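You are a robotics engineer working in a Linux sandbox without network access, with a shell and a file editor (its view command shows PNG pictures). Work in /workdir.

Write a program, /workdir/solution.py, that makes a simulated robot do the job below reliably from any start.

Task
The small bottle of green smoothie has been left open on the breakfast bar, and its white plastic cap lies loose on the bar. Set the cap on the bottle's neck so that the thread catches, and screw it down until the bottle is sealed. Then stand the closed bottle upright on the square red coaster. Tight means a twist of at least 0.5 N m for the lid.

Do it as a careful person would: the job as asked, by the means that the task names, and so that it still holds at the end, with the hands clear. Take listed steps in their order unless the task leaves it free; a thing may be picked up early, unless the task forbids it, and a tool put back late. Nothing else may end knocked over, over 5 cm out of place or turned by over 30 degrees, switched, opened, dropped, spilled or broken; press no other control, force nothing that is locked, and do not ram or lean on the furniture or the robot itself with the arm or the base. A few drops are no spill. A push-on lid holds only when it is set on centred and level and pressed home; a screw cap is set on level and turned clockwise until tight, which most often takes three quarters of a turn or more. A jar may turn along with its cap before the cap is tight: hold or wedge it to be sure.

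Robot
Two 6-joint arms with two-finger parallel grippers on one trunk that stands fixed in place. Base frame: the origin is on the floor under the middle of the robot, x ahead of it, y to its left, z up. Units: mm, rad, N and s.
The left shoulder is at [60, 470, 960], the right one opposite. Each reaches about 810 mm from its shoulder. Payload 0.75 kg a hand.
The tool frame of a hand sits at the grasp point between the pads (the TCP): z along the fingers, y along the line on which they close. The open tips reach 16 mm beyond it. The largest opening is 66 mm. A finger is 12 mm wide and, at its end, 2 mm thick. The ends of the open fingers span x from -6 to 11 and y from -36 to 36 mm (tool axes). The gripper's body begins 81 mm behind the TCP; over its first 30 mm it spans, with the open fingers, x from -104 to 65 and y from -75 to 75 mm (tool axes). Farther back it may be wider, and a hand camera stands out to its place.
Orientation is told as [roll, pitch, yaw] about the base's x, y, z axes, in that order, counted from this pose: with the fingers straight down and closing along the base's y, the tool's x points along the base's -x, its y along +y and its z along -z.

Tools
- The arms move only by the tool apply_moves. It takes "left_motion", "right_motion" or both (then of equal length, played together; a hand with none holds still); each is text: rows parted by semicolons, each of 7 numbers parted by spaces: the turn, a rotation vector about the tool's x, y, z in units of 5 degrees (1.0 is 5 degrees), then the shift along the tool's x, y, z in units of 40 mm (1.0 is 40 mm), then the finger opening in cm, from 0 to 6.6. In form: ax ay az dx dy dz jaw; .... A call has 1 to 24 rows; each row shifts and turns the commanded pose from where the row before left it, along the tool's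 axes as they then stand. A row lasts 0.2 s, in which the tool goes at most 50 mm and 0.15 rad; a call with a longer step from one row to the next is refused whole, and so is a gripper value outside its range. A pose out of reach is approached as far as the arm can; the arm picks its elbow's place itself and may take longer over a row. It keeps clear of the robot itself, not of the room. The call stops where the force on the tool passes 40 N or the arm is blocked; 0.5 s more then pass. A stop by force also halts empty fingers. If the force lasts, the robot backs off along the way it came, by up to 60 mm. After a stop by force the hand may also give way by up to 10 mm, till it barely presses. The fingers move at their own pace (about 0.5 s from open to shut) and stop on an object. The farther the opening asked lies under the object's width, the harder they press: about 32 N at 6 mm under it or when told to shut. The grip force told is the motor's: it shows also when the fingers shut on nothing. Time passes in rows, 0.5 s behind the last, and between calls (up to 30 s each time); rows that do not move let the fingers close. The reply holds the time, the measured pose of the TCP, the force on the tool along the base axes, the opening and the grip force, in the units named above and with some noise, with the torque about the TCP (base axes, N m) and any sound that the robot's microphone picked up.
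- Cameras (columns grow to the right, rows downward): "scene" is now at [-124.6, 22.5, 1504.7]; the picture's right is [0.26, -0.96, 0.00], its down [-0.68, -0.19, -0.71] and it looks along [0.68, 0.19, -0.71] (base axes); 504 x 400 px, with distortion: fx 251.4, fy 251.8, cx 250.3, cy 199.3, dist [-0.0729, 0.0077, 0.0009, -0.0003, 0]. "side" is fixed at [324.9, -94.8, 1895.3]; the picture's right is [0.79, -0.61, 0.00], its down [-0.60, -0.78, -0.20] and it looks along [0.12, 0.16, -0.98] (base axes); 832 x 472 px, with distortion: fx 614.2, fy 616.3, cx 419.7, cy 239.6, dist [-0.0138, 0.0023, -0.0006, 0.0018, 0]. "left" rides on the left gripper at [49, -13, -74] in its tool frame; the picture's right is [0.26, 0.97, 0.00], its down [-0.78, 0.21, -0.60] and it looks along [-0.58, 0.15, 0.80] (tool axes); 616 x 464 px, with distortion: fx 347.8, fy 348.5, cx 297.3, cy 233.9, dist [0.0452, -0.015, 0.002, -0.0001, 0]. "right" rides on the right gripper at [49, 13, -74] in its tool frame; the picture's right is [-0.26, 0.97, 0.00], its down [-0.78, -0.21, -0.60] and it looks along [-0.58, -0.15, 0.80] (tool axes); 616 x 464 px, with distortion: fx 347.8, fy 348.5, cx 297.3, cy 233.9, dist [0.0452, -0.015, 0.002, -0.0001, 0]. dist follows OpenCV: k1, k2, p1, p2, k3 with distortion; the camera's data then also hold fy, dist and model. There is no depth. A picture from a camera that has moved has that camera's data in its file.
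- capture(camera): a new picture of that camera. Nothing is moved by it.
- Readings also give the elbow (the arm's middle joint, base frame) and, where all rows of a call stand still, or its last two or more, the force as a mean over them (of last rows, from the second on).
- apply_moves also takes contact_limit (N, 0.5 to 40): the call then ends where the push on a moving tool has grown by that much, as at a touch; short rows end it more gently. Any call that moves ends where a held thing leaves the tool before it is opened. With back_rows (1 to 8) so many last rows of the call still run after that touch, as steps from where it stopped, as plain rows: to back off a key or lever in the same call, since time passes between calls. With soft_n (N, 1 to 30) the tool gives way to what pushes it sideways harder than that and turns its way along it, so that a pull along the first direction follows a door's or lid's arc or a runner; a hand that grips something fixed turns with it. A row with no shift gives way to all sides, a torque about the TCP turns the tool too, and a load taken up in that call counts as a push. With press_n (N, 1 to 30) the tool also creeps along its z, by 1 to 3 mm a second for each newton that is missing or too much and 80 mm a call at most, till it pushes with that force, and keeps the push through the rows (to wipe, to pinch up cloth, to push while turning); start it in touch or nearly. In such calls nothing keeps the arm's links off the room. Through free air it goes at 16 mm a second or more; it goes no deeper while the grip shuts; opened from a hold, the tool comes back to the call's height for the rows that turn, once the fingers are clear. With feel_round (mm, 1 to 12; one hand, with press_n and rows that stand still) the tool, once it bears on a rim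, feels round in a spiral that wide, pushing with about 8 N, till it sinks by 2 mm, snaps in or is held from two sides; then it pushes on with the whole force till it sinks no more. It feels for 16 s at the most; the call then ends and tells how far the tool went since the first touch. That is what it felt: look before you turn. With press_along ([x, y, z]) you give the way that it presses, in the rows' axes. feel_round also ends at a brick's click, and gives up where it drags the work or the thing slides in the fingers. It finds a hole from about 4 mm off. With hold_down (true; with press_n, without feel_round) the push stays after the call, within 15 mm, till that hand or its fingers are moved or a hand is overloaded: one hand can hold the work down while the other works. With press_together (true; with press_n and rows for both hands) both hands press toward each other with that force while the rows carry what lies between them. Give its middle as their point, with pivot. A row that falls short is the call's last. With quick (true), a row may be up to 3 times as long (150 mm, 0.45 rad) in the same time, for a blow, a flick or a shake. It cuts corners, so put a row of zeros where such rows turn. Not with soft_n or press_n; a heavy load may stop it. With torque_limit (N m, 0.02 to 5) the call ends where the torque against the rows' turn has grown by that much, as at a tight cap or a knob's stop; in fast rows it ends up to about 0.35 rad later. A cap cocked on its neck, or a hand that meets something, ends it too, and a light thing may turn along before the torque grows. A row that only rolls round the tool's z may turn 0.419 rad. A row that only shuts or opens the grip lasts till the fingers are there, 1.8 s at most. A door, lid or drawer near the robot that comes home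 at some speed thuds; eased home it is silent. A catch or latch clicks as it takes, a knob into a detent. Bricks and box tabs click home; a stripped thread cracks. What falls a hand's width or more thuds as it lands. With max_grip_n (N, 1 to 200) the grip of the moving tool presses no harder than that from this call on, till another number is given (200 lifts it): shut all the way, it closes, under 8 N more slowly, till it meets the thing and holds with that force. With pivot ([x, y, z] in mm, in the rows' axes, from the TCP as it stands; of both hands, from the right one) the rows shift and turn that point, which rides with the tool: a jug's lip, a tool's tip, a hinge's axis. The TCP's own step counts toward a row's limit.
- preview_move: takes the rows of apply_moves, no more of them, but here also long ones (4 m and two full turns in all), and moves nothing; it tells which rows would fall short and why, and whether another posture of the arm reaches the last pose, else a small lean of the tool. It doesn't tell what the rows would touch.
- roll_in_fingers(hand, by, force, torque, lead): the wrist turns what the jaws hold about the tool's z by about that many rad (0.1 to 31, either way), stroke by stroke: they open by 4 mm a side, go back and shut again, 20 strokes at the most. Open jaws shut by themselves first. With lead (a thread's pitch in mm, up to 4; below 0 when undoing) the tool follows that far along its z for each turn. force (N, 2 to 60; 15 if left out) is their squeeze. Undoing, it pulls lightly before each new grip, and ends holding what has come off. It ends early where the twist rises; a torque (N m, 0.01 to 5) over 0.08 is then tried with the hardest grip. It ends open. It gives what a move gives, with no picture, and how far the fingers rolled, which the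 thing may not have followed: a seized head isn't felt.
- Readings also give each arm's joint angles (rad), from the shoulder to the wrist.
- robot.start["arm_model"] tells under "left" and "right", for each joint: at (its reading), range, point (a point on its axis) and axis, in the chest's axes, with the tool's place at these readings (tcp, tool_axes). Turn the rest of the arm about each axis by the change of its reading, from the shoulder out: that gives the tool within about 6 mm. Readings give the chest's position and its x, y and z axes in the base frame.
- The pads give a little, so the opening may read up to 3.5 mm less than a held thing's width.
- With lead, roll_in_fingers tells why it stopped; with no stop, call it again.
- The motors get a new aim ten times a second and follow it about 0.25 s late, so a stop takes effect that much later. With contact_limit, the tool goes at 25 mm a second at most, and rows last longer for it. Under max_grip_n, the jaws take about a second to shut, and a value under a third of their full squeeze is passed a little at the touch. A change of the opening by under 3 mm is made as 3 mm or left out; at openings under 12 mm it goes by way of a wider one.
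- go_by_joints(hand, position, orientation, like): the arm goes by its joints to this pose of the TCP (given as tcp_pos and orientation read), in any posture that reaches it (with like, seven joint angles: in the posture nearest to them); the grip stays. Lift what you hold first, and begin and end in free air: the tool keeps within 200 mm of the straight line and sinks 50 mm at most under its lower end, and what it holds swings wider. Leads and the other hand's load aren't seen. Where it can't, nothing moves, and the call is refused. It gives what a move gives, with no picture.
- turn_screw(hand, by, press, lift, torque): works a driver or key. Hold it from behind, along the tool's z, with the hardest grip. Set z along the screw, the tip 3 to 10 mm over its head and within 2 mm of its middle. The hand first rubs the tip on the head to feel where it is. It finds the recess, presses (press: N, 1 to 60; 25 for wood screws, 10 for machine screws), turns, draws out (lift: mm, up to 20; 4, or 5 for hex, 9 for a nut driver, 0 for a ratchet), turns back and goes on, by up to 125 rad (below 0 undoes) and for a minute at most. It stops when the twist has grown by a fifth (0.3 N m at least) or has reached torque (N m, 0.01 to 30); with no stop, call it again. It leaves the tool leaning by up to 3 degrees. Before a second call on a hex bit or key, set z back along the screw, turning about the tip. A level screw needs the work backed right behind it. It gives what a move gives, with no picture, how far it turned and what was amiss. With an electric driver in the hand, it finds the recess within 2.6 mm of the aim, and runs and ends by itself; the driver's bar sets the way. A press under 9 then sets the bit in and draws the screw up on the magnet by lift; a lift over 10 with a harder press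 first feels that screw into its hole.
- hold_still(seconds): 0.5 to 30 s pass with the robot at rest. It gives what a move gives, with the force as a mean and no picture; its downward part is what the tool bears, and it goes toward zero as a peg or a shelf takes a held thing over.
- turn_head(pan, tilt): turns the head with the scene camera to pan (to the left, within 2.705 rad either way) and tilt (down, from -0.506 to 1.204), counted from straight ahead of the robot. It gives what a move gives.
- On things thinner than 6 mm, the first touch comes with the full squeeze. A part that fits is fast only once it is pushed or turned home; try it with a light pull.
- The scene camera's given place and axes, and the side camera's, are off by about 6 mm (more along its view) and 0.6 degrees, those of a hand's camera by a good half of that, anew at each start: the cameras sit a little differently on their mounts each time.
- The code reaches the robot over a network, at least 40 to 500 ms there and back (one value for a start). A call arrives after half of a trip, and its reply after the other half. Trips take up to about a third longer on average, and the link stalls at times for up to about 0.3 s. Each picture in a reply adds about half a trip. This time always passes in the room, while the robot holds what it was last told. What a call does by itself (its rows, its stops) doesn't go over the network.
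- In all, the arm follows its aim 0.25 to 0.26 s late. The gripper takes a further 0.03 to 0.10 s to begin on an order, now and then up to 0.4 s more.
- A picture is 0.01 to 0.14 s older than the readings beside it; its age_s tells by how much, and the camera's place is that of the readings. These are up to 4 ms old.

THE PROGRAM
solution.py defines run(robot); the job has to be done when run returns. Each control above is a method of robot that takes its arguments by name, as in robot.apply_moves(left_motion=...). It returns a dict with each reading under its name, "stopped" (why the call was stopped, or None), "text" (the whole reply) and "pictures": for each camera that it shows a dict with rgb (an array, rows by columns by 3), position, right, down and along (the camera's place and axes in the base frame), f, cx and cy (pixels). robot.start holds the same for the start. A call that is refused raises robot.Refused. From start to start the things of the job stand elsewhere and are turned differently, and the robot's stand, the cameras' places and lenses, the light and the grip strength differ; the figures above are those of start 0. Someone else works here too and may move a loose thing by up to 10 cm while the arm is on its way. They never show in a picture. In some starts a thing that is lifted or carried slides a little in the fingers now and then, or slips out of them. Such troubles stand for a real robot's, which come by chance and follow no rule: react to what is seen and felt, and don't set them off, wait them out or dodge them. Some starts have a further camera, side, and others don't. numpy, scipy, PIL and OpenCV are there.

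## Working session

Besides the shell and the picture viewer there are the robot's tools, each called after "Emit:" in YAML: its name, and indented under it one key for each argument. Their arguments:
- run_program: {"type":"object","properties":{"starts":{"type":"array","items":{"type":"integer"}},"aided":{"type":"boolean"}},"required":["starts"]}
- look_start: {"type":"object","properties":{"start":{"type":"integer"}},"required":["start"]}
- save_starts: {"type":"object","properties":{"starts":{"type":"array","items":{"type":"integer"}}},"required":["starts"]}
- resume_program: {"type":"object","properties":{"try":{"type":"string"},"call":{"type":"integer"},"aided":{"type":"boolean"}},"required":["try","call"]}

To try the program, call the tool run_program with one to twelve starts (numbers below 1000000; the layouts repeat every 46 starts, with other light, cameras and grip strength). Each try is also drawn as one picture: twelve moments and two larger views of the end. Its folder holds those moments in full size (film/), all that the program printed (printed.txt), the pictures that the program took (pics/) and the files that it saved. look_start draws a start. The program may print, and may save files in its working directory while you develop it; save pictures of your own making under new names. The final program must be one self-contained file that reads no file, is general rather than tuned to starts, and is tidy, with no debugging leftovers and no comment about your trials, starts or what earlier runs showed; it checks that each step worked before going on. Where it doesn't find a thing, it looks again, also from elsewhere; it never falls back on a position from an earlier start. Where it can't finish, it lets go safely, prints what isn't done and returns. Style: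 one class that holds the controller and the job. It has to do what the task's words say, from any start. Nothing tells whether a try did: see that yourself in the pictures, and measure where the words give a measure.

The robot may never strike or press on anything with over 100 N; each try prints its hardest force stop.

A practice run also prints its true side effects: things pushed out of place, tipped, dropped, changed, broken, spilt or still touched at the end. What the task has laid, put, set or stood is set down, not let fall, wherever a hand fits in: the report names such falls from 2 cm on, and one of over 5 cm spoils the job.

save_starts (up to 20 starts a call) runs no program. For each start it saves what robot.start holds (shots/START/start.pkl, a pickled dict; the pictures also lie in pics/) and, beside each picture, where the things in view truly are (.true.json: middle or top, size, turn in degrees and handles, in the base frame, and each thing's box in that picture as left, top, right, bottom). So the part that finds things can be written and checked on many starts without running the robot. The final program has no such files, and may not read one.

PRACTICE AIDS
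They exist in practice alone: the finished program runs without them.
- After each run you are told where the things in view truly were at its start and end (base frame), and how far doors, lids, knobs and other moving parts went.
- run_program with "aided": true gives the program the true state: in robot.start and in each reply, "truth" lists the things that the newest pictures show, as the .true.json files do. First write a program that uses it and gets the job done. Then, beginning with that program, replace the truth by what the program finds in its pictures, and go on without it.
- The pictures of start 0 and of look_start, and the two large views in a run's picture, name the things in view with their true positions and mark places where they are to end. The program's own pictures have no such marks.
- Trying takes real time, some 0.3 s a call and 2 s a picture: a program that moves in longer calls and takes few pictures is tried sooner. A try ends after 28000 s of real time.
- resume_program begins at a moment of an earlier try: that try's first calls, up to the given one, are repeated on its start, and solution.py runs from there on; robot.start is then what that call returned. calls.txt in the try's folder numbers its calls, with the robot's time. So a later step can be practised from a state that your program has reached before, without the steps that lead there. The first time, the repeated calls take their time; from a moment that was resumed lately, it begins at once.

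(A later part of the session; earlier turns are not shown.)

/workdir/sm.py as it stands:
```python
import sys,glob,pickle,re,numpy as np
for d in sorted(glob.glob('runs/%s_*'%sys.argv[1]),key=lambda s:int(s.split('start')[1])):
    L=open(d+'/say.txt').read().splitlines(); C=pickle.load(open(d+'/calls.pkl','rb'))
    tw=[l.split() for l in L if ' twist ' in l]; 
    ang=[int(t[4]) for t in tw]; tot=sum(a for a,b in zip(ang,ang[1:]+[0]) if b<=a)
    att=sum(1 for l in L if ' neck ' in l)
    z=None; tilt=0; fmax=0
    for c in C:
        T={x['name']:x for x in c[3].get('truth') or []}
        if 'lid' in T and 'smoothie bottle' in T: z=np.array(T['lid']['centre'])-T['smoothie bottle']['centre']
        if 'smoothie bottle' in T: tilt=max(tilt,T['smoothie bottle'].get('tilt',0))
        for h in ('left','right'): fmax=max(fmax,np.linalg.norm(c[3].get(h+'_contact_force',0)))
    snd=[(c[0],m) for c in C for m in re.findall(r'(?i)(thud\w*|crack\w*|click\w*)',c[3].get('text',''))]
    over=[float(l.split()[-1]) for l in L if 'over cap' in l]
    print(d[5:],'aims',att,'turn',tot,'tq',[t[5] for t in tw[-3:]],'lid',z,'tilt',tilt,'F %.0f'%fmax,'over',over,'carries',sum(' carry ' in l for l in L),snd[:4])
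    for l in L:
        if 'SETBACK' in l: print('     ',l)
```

Emit:
run_program:
  starts: [17,18,19,20,21,22,24,25,26,27,28,29]
  aided: true

```text
start 17: the program ran to its end; ended at 519 s after 288 calls; force stops 0; side effects: none; picture: runs/023_start17/film.png
truly, at the start (base frame, mm): smoothie bottle middle [409.0, 30.0, 989.0], turned -70.0 degrees; coaster middle [572.0, 176.0, 918.0], turned -77.0 degrees; spray bottle trigger middle [402.0, -332.0, 1140.0], turned to -0.0 degrees (shut 0.0, open 20.0); spray bottle middle [370.0, -350.0, 1050.0], turned -150.0 degrees; lid middle [430.0, 160.0, 922.0], turned -180.0 degrees; dish brush middle [430.0, -600.0, 935.0], turned -100.0 degrees; disposer button middle [510.0, -290.0, 928.0], slid to -0.0 (shut 0.0, open 5.0); print button middle [455.0, -127.0, 951.0], slid to -0.0 (shut 0.0, open 2.0); date labeler middle [490.0, -153.0, 940.0], turned -180.0 degrees; filter faucet lever middle [645.0, -290.0, 955.0], turned to -0.0 degrees (shut 0.0, open 50.0)
truly, at the end (base frame, mm): smoothie bottle middle [571.0, 179.0, 995.0], turned -74.0 degrees; coaster middle [572.0, 176.0, 918.0], turned -77.0 degrees; spray bottle trigger middle [402.0, -332.0, 1140.0], turned to -0.0 degrees (shut 0.0, open 20.0); spray bottle middle [370.0, -350.0, 1050.0], turned -150.0 degrees; dish brush middle [430.0, -600.0, 935.0], turned -100.0 degrees; disposer button middle [510.0, -290.0, 928.0], slid to -0.0 (shut 0.0, open 5.0)
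truly, parts that move: spray bottle trigger turns from 0 (shut) to 20 (open) degrees: -0 at the start, -0 to -0 on the way, -0 at the end; disposer button slides from 0 (shut) to 5 (open) mm: -0 at the start, -0 to -0 on the way, -0 at the end; print button slides from 0 (shut) to 2 (open) mm: -0 at the start, -0 to -0 on the way, -0 at the end; filter faucet lever turns from 0 (shut) to 50 (open) degrees: -0 at the start, -0 to -0 on the way, -0 at the end; kitchen scale tare button slides from 0 (shut) to 2 (open) mm: -0 at the start, -0 to -0 on the way, -0 at the end
The bottle is sealed and stands on the coaster.
t 518

start 18: the program ran to its end; ended at 490 s after 334 calls; force stops 0; side effects: none; picture: runs/023_start18/film.png
truly, at the start (base frame, mm): smoothie bottle middle [441.0, 28.0, 989.0], turned 126.0 degrees; coaster middle [618.0, 10.0, 918.0], turned -78.0 degrees; spray bottle trigger middle [452.0, -382.0, 1140.0], turned to -0.0 degrees (shut 0.0, open 20.0); spray bottle middle [420.0, -400.0, 1050.0], turned -150.0 degrees; lid middle [480.0, 110.0, 922.0], turned -180.0 degrees; dish brush middle [480.0, -650.0, 935.0], turned -100.0 degrees; disposer button middle [560.0, -340.0, 928.0], slid to -0.0 (shut 0.0, open 5.0); date labeler middle [540.0, -203.0, 940.0], turned -180.0 degrees; print button middle [505.0, -177.0, 951.0], slid to -0.0 (shut 0.0, open 2.0)
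truly, at the end (base frame, mm): smoothie bottle middle [618.0, 8.0, 995.0], turned 131.0 degrees; coaster middle [617.0, 10.0, 918.0], turned -78.0 degrees; spray bottle trigger middle [452.0, -382.0, 1140.0], turned to -0.0 degrees (shut 0.0, open 20.0); spray bottle middle [420.0, -400.0, 1050.0], turned -150.0 degrees; dish brush middle [480.0, -650.0, 935.0], turned -100.0 degrees
truly, parts that move: spray bottle trigger turns from 0 (shut) to 20 (open) degrees: -0 at the start, -0 to -0 on the way, -0 at the end; disposer button slides from 0 (shut) to 5 (open) mm: -0 at the start, -0 to -0 on the way, -0 at the end; print button slides from 0 (shut) to 2 (open) mm: -0 at the start, -0 to -0 on the way, -0 at the end; filter faucet lever turns from 0 (shut) to 50 (open) degrees: -0 at the start, -0 to -0 on the way, -0 at the end; kitchen scale tare button slides from 0 (shut) to 2 (open) mm: -0 at the start, -0 to -0 on the way, -0 at the end
The bottle is sealed and stands on the coaster.
t 490

start 19: the program ran to its end; ended at 511 s after 287 calls; force stops 0; side effects: none; picture: runs/023_start19/film.png
truly, at the start (base frame, mm): smoothie bottle middle [412.0, 74.0, 989.0], turned -19.0 degrees; coaster middle [546.0, 119.0, 918.0], turned -163.0 degrees; spray bottle trigger middle [402.0, -282.0, 1140.0], turned to -0.0 degrees (shut 0.0, open 20.0); spray bottle middle [370.0, -300.0, 1050.0], turned -150.0 degrees; dish brush middle [430.0, -550.0, 935.0], turned -100.0 degrees; lid middle [430.0, 210.0, 922.0], turned -180.0 degrees; disposer button middle [510.0, -240.0, 928.0], slid to -0.0 (shut 0.0, open 5.0); print button middle [455.0, -77.0, 951.0], slid to -0.0 (shut 0.0, open 2.0)
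truly, at the end (base frame, mm): smoothie bottle middle [547.0, 119.0, 995.0], turned -26.0 degrees; coaster middle [546.0, 119.0, 918.0], turned -164.0 degrees; dish brush middle [430.0, -550.0, 935.0], turned -100.0 degrees; spray bottle trigger middle [402.0, -282.0, 1140.0], turned to -0.0 degrees (shut 0.0, open 20.0); spray bottle middle [370.0, -300.0, 1050.0], turned -150.0 degrees
truly, parts that move: spray bottle trigger turns from 0 (shut) to 20 (open) degrees: -0 at the start, -0 to -0 on the way, -0 at the end; disposer button slides from 0 (shut) to 5 (open) mm: -0 at the start, -0 to -0 on the way, -0 at the end; print button slides from 0 (shut) to 2 (open) mm: -0 at the start, -0 to -0 on the way, -0 at the end; filter faucet lever turns from 0 (shut) to 50 (open) degrees: -0 at the start, -0 to -0 on the way, -0 at the end; kitchen scale tare button slides from 0 (shut) to 2 (open) mm: -0 at the start, -0 to -0 on the way, -0 at the end
The bottle is sealed and stands on the coaster.
t 511

start 20: the program ran to its end; ended at 532 s after 362 calls; force stops 0; side effects: none; picture: runs/023_start20/film.png
truly, at the start (base frame, mm): smoothie bottle middle [411.0, -59.0, 989.0], turned -11.0 degrees; coaster middle [578.0, 31.0, 918.0], turned 107.0 degrees; print button middle [455.0, -227.0, 951.0], slid to -0.0 (shut 0.0, open 2.0); lid middle [430.0, 60.0, 922.0], turned 180.0 degrees; spray bottle trigger middle [402.0, -432.0, 1140.0], turned to -0.0 degrees (shut 0.0, open 20.0); date labeler middle [490.0, -253.0, 940.0], turned 180.0 degrees; spray bottle middle [370.0, -450.0, 1050.0], turned -150.0 degrees; disposer button middle [510.0, -390.0, 928.0], slid to -0.0 (shut 0.0, open 5.0)
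truly, at the end (base frame, mm): smoothie bottle middle [591.0, 28.0, 995.0], turned 26.0 degrees; coaster middle [578.0, 31.0, 918.0], turned 107.0 degrees; spray bottle trigger middle [402.0, -432.0, 1140.0], turned to -0.0 degrees (shut 0.0, open 20.0); spray bottle middle [370.0, -450.0, 1050.0], turned -150.0 degrees; dish brush middle [430.0, -700.0, 935.0], turned -100.0 degrees; disposer button middle [510.0, -390.0, 928.0], slid to -0.0 (shut 0.0, open 5.0); date labeler middle [490.0, -253.0, 940.0], turned 180.0 degrees; print button middle [455.0, -227.0, 951.0], slid to -0.0 (shut 0.0, open 2.0)
truly, parts that move: print button slides from 0 (shut) to 2 (open) mm: -0 at the start, -0 to -0 on the way, -0 at the end; spray bottle trigger turns from 0 (shut) to 20 (open) degrees: -0 at the start, -0 to -0 on the way, -0 at the end; disposer button slides from 0 (shut) to 5 (open) mm: -0 at the start, -0 to -0 on the way, -0 at the end; filter faucet lever turns from 0 (shut) to 50 (open) degrees: -0 at the start, -0 to -0 on the way, -0 at the end; kitchen scale tare button slides from 0 (shut) to 2 (open) mm: -0 at the start, -0 to -0 on the way, -0 at the end
Setback: the bottle slides in the fingers.
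The bottle is sealed and stands on the coaster.
t 532

start 21: the program ran to its end; ended at 535 s after 304 calls; force stops 0; side effects: none; picture: runs/023_start21/film.png
truly, at the start (base frame, mm): smoothie bottle middle [446.0, 106.0, 989.0], turned -113.0 degrees; coaster middle [599.0, 235.0, 918.0], turned 172.0 degrees; spray bottle trigger middle [402.0, -282.0, 1140.0], turned to -0.0 degrees (shut 0.0, open 20.0); spray bottle middle [370.0, -300.0, 1050.0], turned -150.0 degrees; dish brush middle [430.0, -550.0, 935.0], turned -100.0 degrees; lid middle [430.0, 210.0, 922.0], turned -180.0 degrees; disposer button middle [510.0, -240.0, 928.0], slid to -0.0 (shut 0.0, open 5.0); print button middle [455.0, -77.0, 951.0], slid to -0.0 (shut 0.0, open 2.0)
truly, at the end (base frame, mm): smoothie bottle middle [600.0, 237.0, 995.0], turned -119.0 degrees; coaster middle [599.0, 235.0, 918.0], turned 172.0 degrees; dish brush middle [430.0, -550.0, 935.0], turned -100.0 degrees; spray bottle trigger middle [402.0, -282.0, 1140.0], turned to -0.0 degrees (shut 0.0, open 20.0); spray bottle middle [370.0, -300.0, 1050.0], turned -150.0 degrees
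truly, parts that move: spray bottle trigger turns from 0 (shut) to 20 (open) degrees: -0 at the start, -0 to -0 on the way, -0 at the end; disposer button slides from 0 (shut) to 5 (open) mm: -0 at the start, -0 to -0 on the way, -0 at the end; print button slides from 0 (shut) to 2 (open) mm: -0 at the start, -0 to -0 on the way, -0 at the end; filter faucet lever turns from 0 (shut) to 50 (open) degrees: -0 at the start, -0 to -0 on the way, -0 at the end; kitchen scale tare button slides from 0 (shut) to 2 (open) mm: -0 at the start, -0 to -0 on the way, -0 at the end
The bottle is sealed and stands on the coaster.
t 535

start 22: the program ran to its end; ended at 458 s after 329 calls; force stops 0; side effects: none; picture: runs/023_start22/film.png
truly, at the start (base frame, mm): smoothie bottle middle [438.0, 36.0, 989.0], turned -34.0 degrees; coaster middle [591.0, 1.0, 918.0], turned 117.0 degrees; spray bottle trigger middle [452.0, -382.0, 1140.0], turned to -0.0 degrees (shut 0.0, open 20.0); spray bottle middle [420.0, -400.0, 1050.0], turned -150.0 degrees; lid middle [480.0, 110.0, 922.0], turned -180.0 degrees; dish brush middle [480.0, -650.0, 935.0], turned -100.0 degrees; disposer button middle [560.0, -340.0, 928.0], slid to -0.0 (shut 0.0, open 5.0); date labeler middle [540.0, -203.0, 940.0], turned -180.0 degrees; print button middle [505.0, -177.0, 951.0], slid to -0.0 (shut 0.0, open 2.0)
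truly, at the end (base frame, mm): smoothie bottle middle [589.0, 0.0, 995.0], turned -33.0 degrees; coaster middle [591.0, 1.0, 918.0], turned 117.0 degrees; spray bottle trigger middle [452.0, -382.0, 1140.0], turned to -0.0 degrees (shut 0.0, open 20.0); spray bottle middle [420.0, -400.0, 1050.0], turned -150.0 degrees; dish brush middle [480.0, -650.0, 935.0], turned -100.0 degrees
truly, parts that move: spray bottle trigger turns from 0 (shut) to 20 (open) degrees: -0 at the start, -0 to -0 on the way, -0 at the end; disposer button slides from 0 (shut) to 5 (open) mm: -0 at the start, -0 to -0 on the way, -0 at the end; print button slides from 0 (shut) to 2 (open) mm: -0 at the start, -0 to -0 on the way, -0 at the end; filter faucet lever turns from 0 (shut) to 50 (open) degrees: -0 at the start, -0 to -0 on the way, -0 at the end; kitchen scale tare button slides from 0 (shut) to 2 (open) mm: -0 at the start, -0 to -0 on the way, -0 at the end
The bottle is sealed and stands on the coaster.
t 458

start 24: the program ran to its end; ended at 497 s after 332 calls; force stops 0; side effects: none; picture: runs/023_start24/film.png
truly, at the start (base frame, mm): smoothie bottle middle [511.0, 82.0, 989.0], turned 78.0 degrees; coaster middle [526.0, 276.0, 918.0], turned -75.0 degrees; spray bottle trigger middle [402.0, -282.0, 1140.0], turned to -0.0 degrees (shut 0.0, open 20.0); spray bottle middle [370.0, -300.0, 1050.0], turned -150.0 degrees; dish brush middle [430.0, -550.0, 935.0], turned -100.0 degrees; lid middle [430.0, 210.0, 922.0], turned -180.0 degrees; disposer button middle [510.0, -240.0, 928.0], slid to -0.0 (shut 0.0, open 5.0); print button middle [455.0, -77.0, 951.0], slid to -0.0 (shut 0.0, open 2.0)
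truly, at the end (base frame, mm): smoothie bottle middle [528.0, 278.0, 995.0], turned 71.0 degrees; coaster middle [526.0, 276.0, 918.0], turned -74.0 degrees; dish brush middle [430.0, -550.0, 935.0], turned -100.0 degrees; spray bottle trigger middle [402.0, -282.0, 1140.0], turned to -0.0 degrees (shut 0.0, open 20.0); spray bottle middle [370.0, -300.0, 1050.0], turned -150.0 degrees; lid middle [528.0, 278.0, 1065.0], turned -74.0 degrees
truly, parts that move: spray bottle trigger turns from 0 (shut) to 20 (open) degrees: -0 at the start, -0 to -0 on the way, -0 at the end; disposer button slides from 0 (shut) to 5 (open) mm: -0 at the start, -0 to -0 on the way, -0 at the end; print button slides from 0 (shut) to 2 (open) mm: -0 at the start, -0 to -0 on the way, -0 at the end; filter faucet lever turns from 0 (shut) to 50 (open) degrees: -0 at the start, -0 to -0 on the way, -0 at the end; kitchen scale tare button slides from 0 (shut) to 2 (open) mm: -0 at the start, -0 to -0 on the way, -0 at the end
Setback: the cap isn't under the fingers.
The bottle is sealed and stands on the coaster.
t 496

start 25: the program ran to its end; ended at 488 s after 237 calls; force stops 0; side effects: none; picture: runs/023_start25/film.png
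truly, at the start (base frame, mm): smoothie bottle middle [528.0, -65.0, 989.0], turned -20.0 degrees; coaster middle [579.0, 60.0, 918.0], turned 168.0 degrees; spray bottle trigger middle [402.0, -382.0, 1140.0], turned to -0.0 degrees (shut 0.0, open 20.0); print button middle [455.0, -177.0, 951.0], slid to -0.0 (shut 0.0, open 2.0); date labeler middle [490.0, -203.0, 940.0], turned 180.0 degrees; spray bottle middle [370.0, -400.0, 1050.0], turned -150.0 degrees; lid middle [430.0, 110.0, 922.0], turned 180.0 degrees; disposer button middle [510.0, -340.0, 928.0], slid to -0.0 (shut 0.0, open 5.0)
truly, at the end (base frame, mm): smoothie bottle middle [315.0, 167.0, 989.0], turned -5.0 degrees; coaster middle [579.0, 60.0, 918.0], turned 168.0 degrees; spray bottle trigger middle [402.0, -382.0, 1140.0], turned to -0.0 degrees (shut 0.0, open 20.0); spray bottle middle [370.0, -400.0, 1050.0], turned -150.0 degrees; dish brush middle [430.0, -650.0, 935.0], turned -100.0 degrees; disposer button middle [510.0, -340.0, 928.0], slid to -0.0 (shut 0.0, open 5.0)
truly, parts that move: spray bottle trigger turns from 0 (shut) to 20 (open) degrees: -0 at the start, -0 to -0 on the way, -0 at the end; print button slides from 0 (shut) to 2 (open) mm: -0 at the start, -0 to -0 on the way, -0 at the end; disposer button slides from 0 (shut) to 5 (open) mm: -0 at the start, -0 to -0 on the way, -0 at the end; filter faucet lever turns from 0 (shut) to 50 (open) degrees: -0 at the start, -0 to -0 on the way, -0 at the end; kitchen scale tare button slides from 0 (shut) to 2 (open) mm: -0 at the start, -0 to -0 on the way, -0 at the end
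Setback: the bottle slides in the fingers.
Setback: the neck isn't under the cap.
Setback: the left hand fell short.
Setback: the left hand fell short.
Setback: the left hand fell short.
Setback: the left hand fell short.
Setback: the left hand fell short.
Setback: the left hand fell short.
Setback: the left hand fell short.
Setback: the left hand fell short.
Setback: the left hand fell short.
Setback: the left hand fell short.
Not done: the cap isn't on the neck, the cap isn't tight, the closed bottle doesn't stand on the coaster.
The hands aren't clear: the left hand fell short.
t 488

start 26: the program ran to its end; ended at 599 s after 377 calls; force stops 0; side effects: none; picture: runs/023_start26/film.png
truly, at the start (base frame, mm): smoothie bottle middle [477.0, -129.0, 989.0], turned 165.0 degrees; coaster middle [635.0, -114.0, 918.0], turned 159.0 degrees; print button middle [455.0, -327.0, 951.0], slid to -0.0 (shut 0.0, open 2.0); lid middle [430.0, -40.0, 922.0], turned -180.0 degrees; date labeler middle [490.0, -353.0, 940.0], turned -180.0 degrees; spray bottle trigger middle [402.0, -532.0, 1140.0], turned to -0.0 degrees (shut 0.0, open 20.0); spray bottle middle [370.0, -550.0, 1050.0], turned -150.0 degrees; disposer button middle [510.0, -490.0, 928.0], slid to -0.0 (shut 0.0, open 5.0)
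truly, at the end (base frame, mm): smoothie bottle middle [635.0, -115.0, 995.0], turned -96.0 degrees; coaster middle [635.0, -114.0, 918.0], turned 159.0 degrees; spray bottle trigger middle [402.0, -532.0, 1140.0], turned to -0.0 degrees (shut 0.0, open 20.0); spray bottle middle [370.0, -550.0, 1050.0], turned -150.0 degrees; disposer button middle [510.0, -490.0, 928.0], slid to -0.0 (shut 0.0, open 5.0); print button middle [455.0, -327.0, 951.0], slid to -0.0 (shut 0.0, open 2.0); date labeler middle [490.0, -353.0, 940.0], turned -180.0 degrees; dish brush middle [430.0, -800.0, 935.0], turned -100.0 degrees
truly, parts that move: print button slides from 0 (shut) to 2 (open) mm: -0 at the start, -0 to -0 on the way, -0 at the end; spray bottle trigger turns from 0 (shut) to 20 (open) degrees: -0 at the start, -0 to -0 on the way, -0 at the end; disposer button slides from 0 (shut) to 5 (open) mm: -0 at the start, -0 to -0 on the way, -0 at the end; kitchen scale tare button slides from 0 (shut) to 2 (open) mm: -0 at the start, -0 to -0 on the way, -0 at the end; filter faucet lever turns from 0 (shut) to 50 (open) degrees: -0 at the start, -0 to -0 on the way, -0 at the end
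Setback: the bottle slides in the fingers.
Setback: the bottle isn't seen at its place.
The bottle is sealed and stands on the coaster.
t 599

start 27: the program ran to its end; ended at 492 s after 310 calls; force stops 0; side effects: none; picture: runs/023_start27/film.png
truly, at the start (base frame, mm): smoothie bottle middle [417.0, 81.0, 989.0], turned 30.0 degrees; coaster middle [611.0, 13.0, 918.0], turned -98.0 degrees; spray bottle trigger middle [402.0, -332.0, 1140.0], turned to -0.0 degrees (shut 0.0, open 20.0); spray bottle middle [370.0, -350.0, 1050.0], turned -150.0 degrees; lid middle [430.0, 160.0, 922.0], turned -180.0 degrees; dish brush middle [430.0, -600.0, 935.0], turned -100.0 degrees; disposer button middle [510.0, -290.0, 928.0], slid to -0.0 (shut 0.0, open 5.0); print button middle [455.0, -127.0, 951.0], slid to -0.0 (shut 0.0, open 2.0); date labeler middle [490.0, -153.0, 940.0], turned -180.0 degrees; filter faucet lever middle [645.0, -290.0, 955.0], turned to -0.0 degrees (shut 0.0, open 50.0)
truly, at the end (base frame, mm): smoothie bottle middle [614.0, 15.0, 995.0], turned 29.0 degrees; coaster middle [611.0, 13.0, 918.0], turned -98.0 degrees; spray bottle trigger middle [402.0, -332.0, 1140.0], turned to -0.0 degrees (shut 0.0, open 20.0); spray bottle middle [370.0, -350.0, 1050.0], turned -150.0 degrees; dish brush middle [430.0, -600.0, 935.0], turned -100.0 degrees
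truly, parts that move: spray bottle trigger turns from 0 (shut) to 20 (open) degrees: -0 at the start, -0 to -0 on the way, -0 at the end; disposer button slides from 0 (shut) to 5 (open) mm: -0 at the start, -0 to -0 on the way, -0 at the end; print button slides from 0 (shut) to 2 (open) mm: -0 at the start, -0 to -0 on the way, -0 at the end; filter faucet lever turns from 0 (shut) to 50 (open) degrees: -0 at the start, -0 to -0 on the way, -0 at the end; kitchen scale tare button slides from 0 (shut) to 2 (open) mm: -0 at the start, -0 to -0 on the way, -0 at the end
The bottle is sealed and stands on the coaster.
t 491

start 28: the program ran to its end; ended at 421 s after 291 calls; force stops 0; side effects: none; picture: runs/023_start28/film.png
truly, at the start (base frame, mm): smoothie bottle middle [430.0, -88.0, 989.0], turned -124.0 degrees; coaster middle [535.0, 25.0, 918.0], turned -168.0 degrees; lid middle [430.0, 60.0, 922.0], turned -180.0 degrees; print button middle [455.0, -227.0, 951.0], slid to -0.0 (shut 0.0, open 2.0); spray bottle trigger middle [402.0, -432.0, 1140.0], turned to -0.0 degrees (shut 0.0, open 20.0); date labeler middle [490.0, -253.0, 940.0], turned -180.0 degrees; spray bottle middle [370.0, -450.0, 1050.0], turned -150.0 degrees; disposer button middle [510.0, -390.0, 928.0], slid to -0.0 (shut 0.0, open 5.0)
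truly, at the end (base frame, mm): smoothie bottle middle [540.0, 25.0, 995.0], turned -122.0 degrees; coaster middle [535.0, 25.0, 918.0], turned -168.0 degrees; spray bottle trigger middle [402.0, -432.0, 1140.0], turned to -0.0 degrees (shut 0.0, open 20.0); spray bottle middle [370.0, -450.0, 1050.0], turned -150.0 degrees; dish brush middle [430.0, -700.0, 935.0], turned -100.0 degrees; disposer button middle [510.0, -390.0, 928.0], slid to -0.0 (shut 0.0, open 5.0); date labeler middle [490.0, -253.0, 940.0], turned -180.0 degrees; print button middle [455.0, -227.0, 951.0], slid to -0.0 (shut 0.0, open 2.0)
truly, parts that move: print button slides from 0 (shut) to 2 (open) mm: -0 at the start, -0 to -0 on the way, -0 at the end; spray bottle trigger turns from 0 (shut) to 20 (open) degrees: -0 at the start, -0 to -0 on the way, -0 at the end; disposer button slides from 0 (shut) to 5 (open) mm: -0 at the start, -0 to -0 on the way, -0 at the end; filter faucet lever turns from 0 (shut) to 50 (open) degrees: -0 at the start, -0 to -0 on the way, -0 at the end; kitchen scale tare button slides from 0 (shut) to 2 (open) mm: -0 at the start, -0 to -0 on the way, -0 at the end
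The bottle is sealed and stands on the coaster.
t 421

start 29: the program ran to its end; ended at 471 s after 308 calls; force stops 0; side effects: none; picture: runs/023_start29/film.png
truly, at the start (base frame, mm): smoothie bottle middle [418.0, -27.0, 989.0], turned 169.0 degrees; coaster middle [607.0, -50.0, 918.0], turned 43.0 degrees; lid middle [430.0, 60.0, 922.0], turned 180.0 degrees; print button middle [455.0, -227.0, 951.0], slid to -0.0 (shut 0.0, open 2.0); spray bottle trigger middle [402.0, -432.0, 1140.0], turned to -0.0 degrees (shut 0.0, open 20.0); date labeler middle [490.0, -253.0, 940.0], turned 180.0 degrees; spray bottle middle [370.0, -450.0, 1050.0], turned -150.0 degrees; disposer button middle [510.0, -390.0, 928.0], slid to -0.0 (shut 0.0, open 5.0)
truly, at the end (base frame, mm): smoothie bottle middle [608.0, -50.0, 995.0], turned 164.0 degrees; coaster middle [607.0, -50.0, 918.0], turned 43.0 degrees; spray bottle trigger middle [402.0, -432.0, 1140.0], turned to -0.0 degrees (shut 0.0, open 20.0); spray bottle middle [370.0, -450.0, 1050.0], turned -150.0 degrees; dish brush middle [430.0, -700.0, 935.0], turned -100.0 degrees; disposer button middle [510.0, -390.0, 928.0], slid to -0.0 (shut 0.0, open 5.0); date labeler middle [490.0, -253.0, 940.0], turned 180.0 degrees
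truly, parts that move: print button slides from 0 (shut) to 2 (open) mm: -0 at the start, -0 to -0 on the way, -0 at the end; spray bottle trigger turns from 0 (shut) to 20 (open) degrees: -0 at the start, -0 to -0 on the way, -0 at the end; disposer button slides from 0 (shut) to 5 (open) mm: -0 at the start, -0 to -0 on the way, -0 at the end; filter faucet lever turns from 0 (shut) to 50 (open) degrees: -0 at the start, -0 to -0 on the way, -0 at the end; kitchen scale tare button slides from 0 (shut) to 2 (open) mm: -0 at the start, -0 to -0 on the way, -0 at the end
The bottle is sealed and stands on the coaster.
t 471
```

```bash
cd /workdir && ls && ls src && wc -l src/* && python3 sm.py 023 | head -100
```

```text
__pycache__
ana.py
base.py
build.sh
d01_map.png
dev.py
dv.sh
e1.py
e2.py
e3.py
e4.py
ed.py
exp.py
exp2.py
fake.py
fit.py
fr.py
lib.py
mk.py
mont.py
pics
prof.py
rl.py
runs
shots
sm.py
solution.py
src
start0
t1.py
t10.py
t11.py
t12.py
t13.py
t14.py
t15.py
t16.py
t17.py
t18.py
t19.py
t2.py
t20.py
t21.py
t22.py
t23.py
t24.py
t25.py
t26.py
t27.py
t28.py
t29.py
t3.py
t30.py
t31.py
t32.py
t4.py
t5.py
t6.py
t7.py
t8.py
t9.py
tab.py
tab2.py
tmp
tr.py
00_head.py
10_arm.py
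20_calib.py
30_see.py
40_plan.py
50_job.py
  196 src/00_head.py
  178 src/10_arm.py
  151 src/20_calib.py
  173 src/30_see.py
  259 src/40_plan.py
  390 src/50_job.py
 1347 total
023_start17 aims 2 turn 267 tq ['0.62', '0.71', '0.83'] lid [ 0.  0. 70.] tilt 1 F 24 over [2.22, 1.9, 1.67, 1.76] carries 2 []
023_start18 aims 2 turn 457 tq ['0.64', '0.73', '0.81'] lid [ 0.  1. 70.] tilt 2 F 26 over [2.71, 1.88, 1.78, 1.62, 1.62, 1.78] carries 2 []
023_start19 aims 2 turn 271 tq ['0.72', '0.59', '0.82'] lid [ 0.  0. 70.] tilt 1 F 26 over [1.57, 2.13, 1.6, 1.6] carries 2 []
023_start20 aims 2 turn 264 tq ['0.57', '0.67', '0.78'] lid [ 0.  0. 70.] tilt 2 F 25 over [2.57, 1.81, 1.94, 1.99] carries 3 []
      c261 p49 407s SETBACK the bottle slides in the fingers
023_start21 aims 2 turn 271 tq ['0.58', '0.61', '0.86'] lid [ 0.  0. 70.] tilt 1 F 25 over [2.2, 1.9, 1.67, 1.64] carries 2 []
023_start22 aims 3 turn 264 tq ['0.58', '0.66', '0.83'] lid [ 0.  0. 70.] tilt 1 F 25 over [2.73, 1.81, 1.83, 1.78] carries 2 []
023_start24 aims 2 turn 274 tq ['0.60', '0.70', '0.88'] lid [ 0.  0. 70.] tilt 2 F 28 over [2.69, 1.83, 1.09, 1.0, 2.13] carries 2 []
      c199 p42 314s SETBACK the cap isn't under the fingers
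023_start25 aims 4 turn 0 tq [] lid [129.  -5. -67.] tilt 4 F 36 over [2.52] carries 2 []
      c73 p29 149s SETBACK the bottle slides in the fingers
      c193 p50 384s SETBACK the neck isn't under the cap
      c203 p50 410s SETBACK the left hand fell short
      c204 p50 412s SETBACK the left hand fell short
      c205 p50 414s SETBACK the left hand fell short
      c206 p50 416s SETBACK the left hand fell short
      c207 p50 418s SETBACK the left hand fell short
      c208 p50 420s SETBACK the left hand fell short
      c209 p50 422s SETBACK the left hand fell short
      c210 p50 424s SETBACK the left hand fell short
      c211 p50 426s SETBACK the left hand fell short
      c212 p50 428s SETBACK the left hand fell short
023_start26 aims 2 turn 372 tq ['0.60', '0.51', '0.72'] lid [ 0.  0. 70.] tilt 5 F 27 over [2.55, 1.5, 1.46, 1.57, 1.71] carries 3 []
      c67 p25 113s SETBACK the bottle slides in the fingers
      c197 p53 310s SETBACK the bottle isn't seen at its place
023_start27 aims 2 turn 362 tq ['0.60', '0.74', '0.85'] lid [ 0.  0. 70.] tilt 1 F 24 over [2.55, 1.97, 1.55, 1.53, 1.5] carries 2 []
023_start28 aims 2 turn 264 tq ['0.56', '0.67', '0.79'] lid [ 0.  0. 70.] tilt 3 F 26 over [2.57, 1.88, 1.81, 1.81] carries 2 []
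023_start29 aims 2 turn 281 tq ['0.68', '0.75', '0.78'] lid [ 0.  0. 70.] tilt 2 F 27 over [2.45, 1.94, 1.99, 1.94] carries 2 []
```

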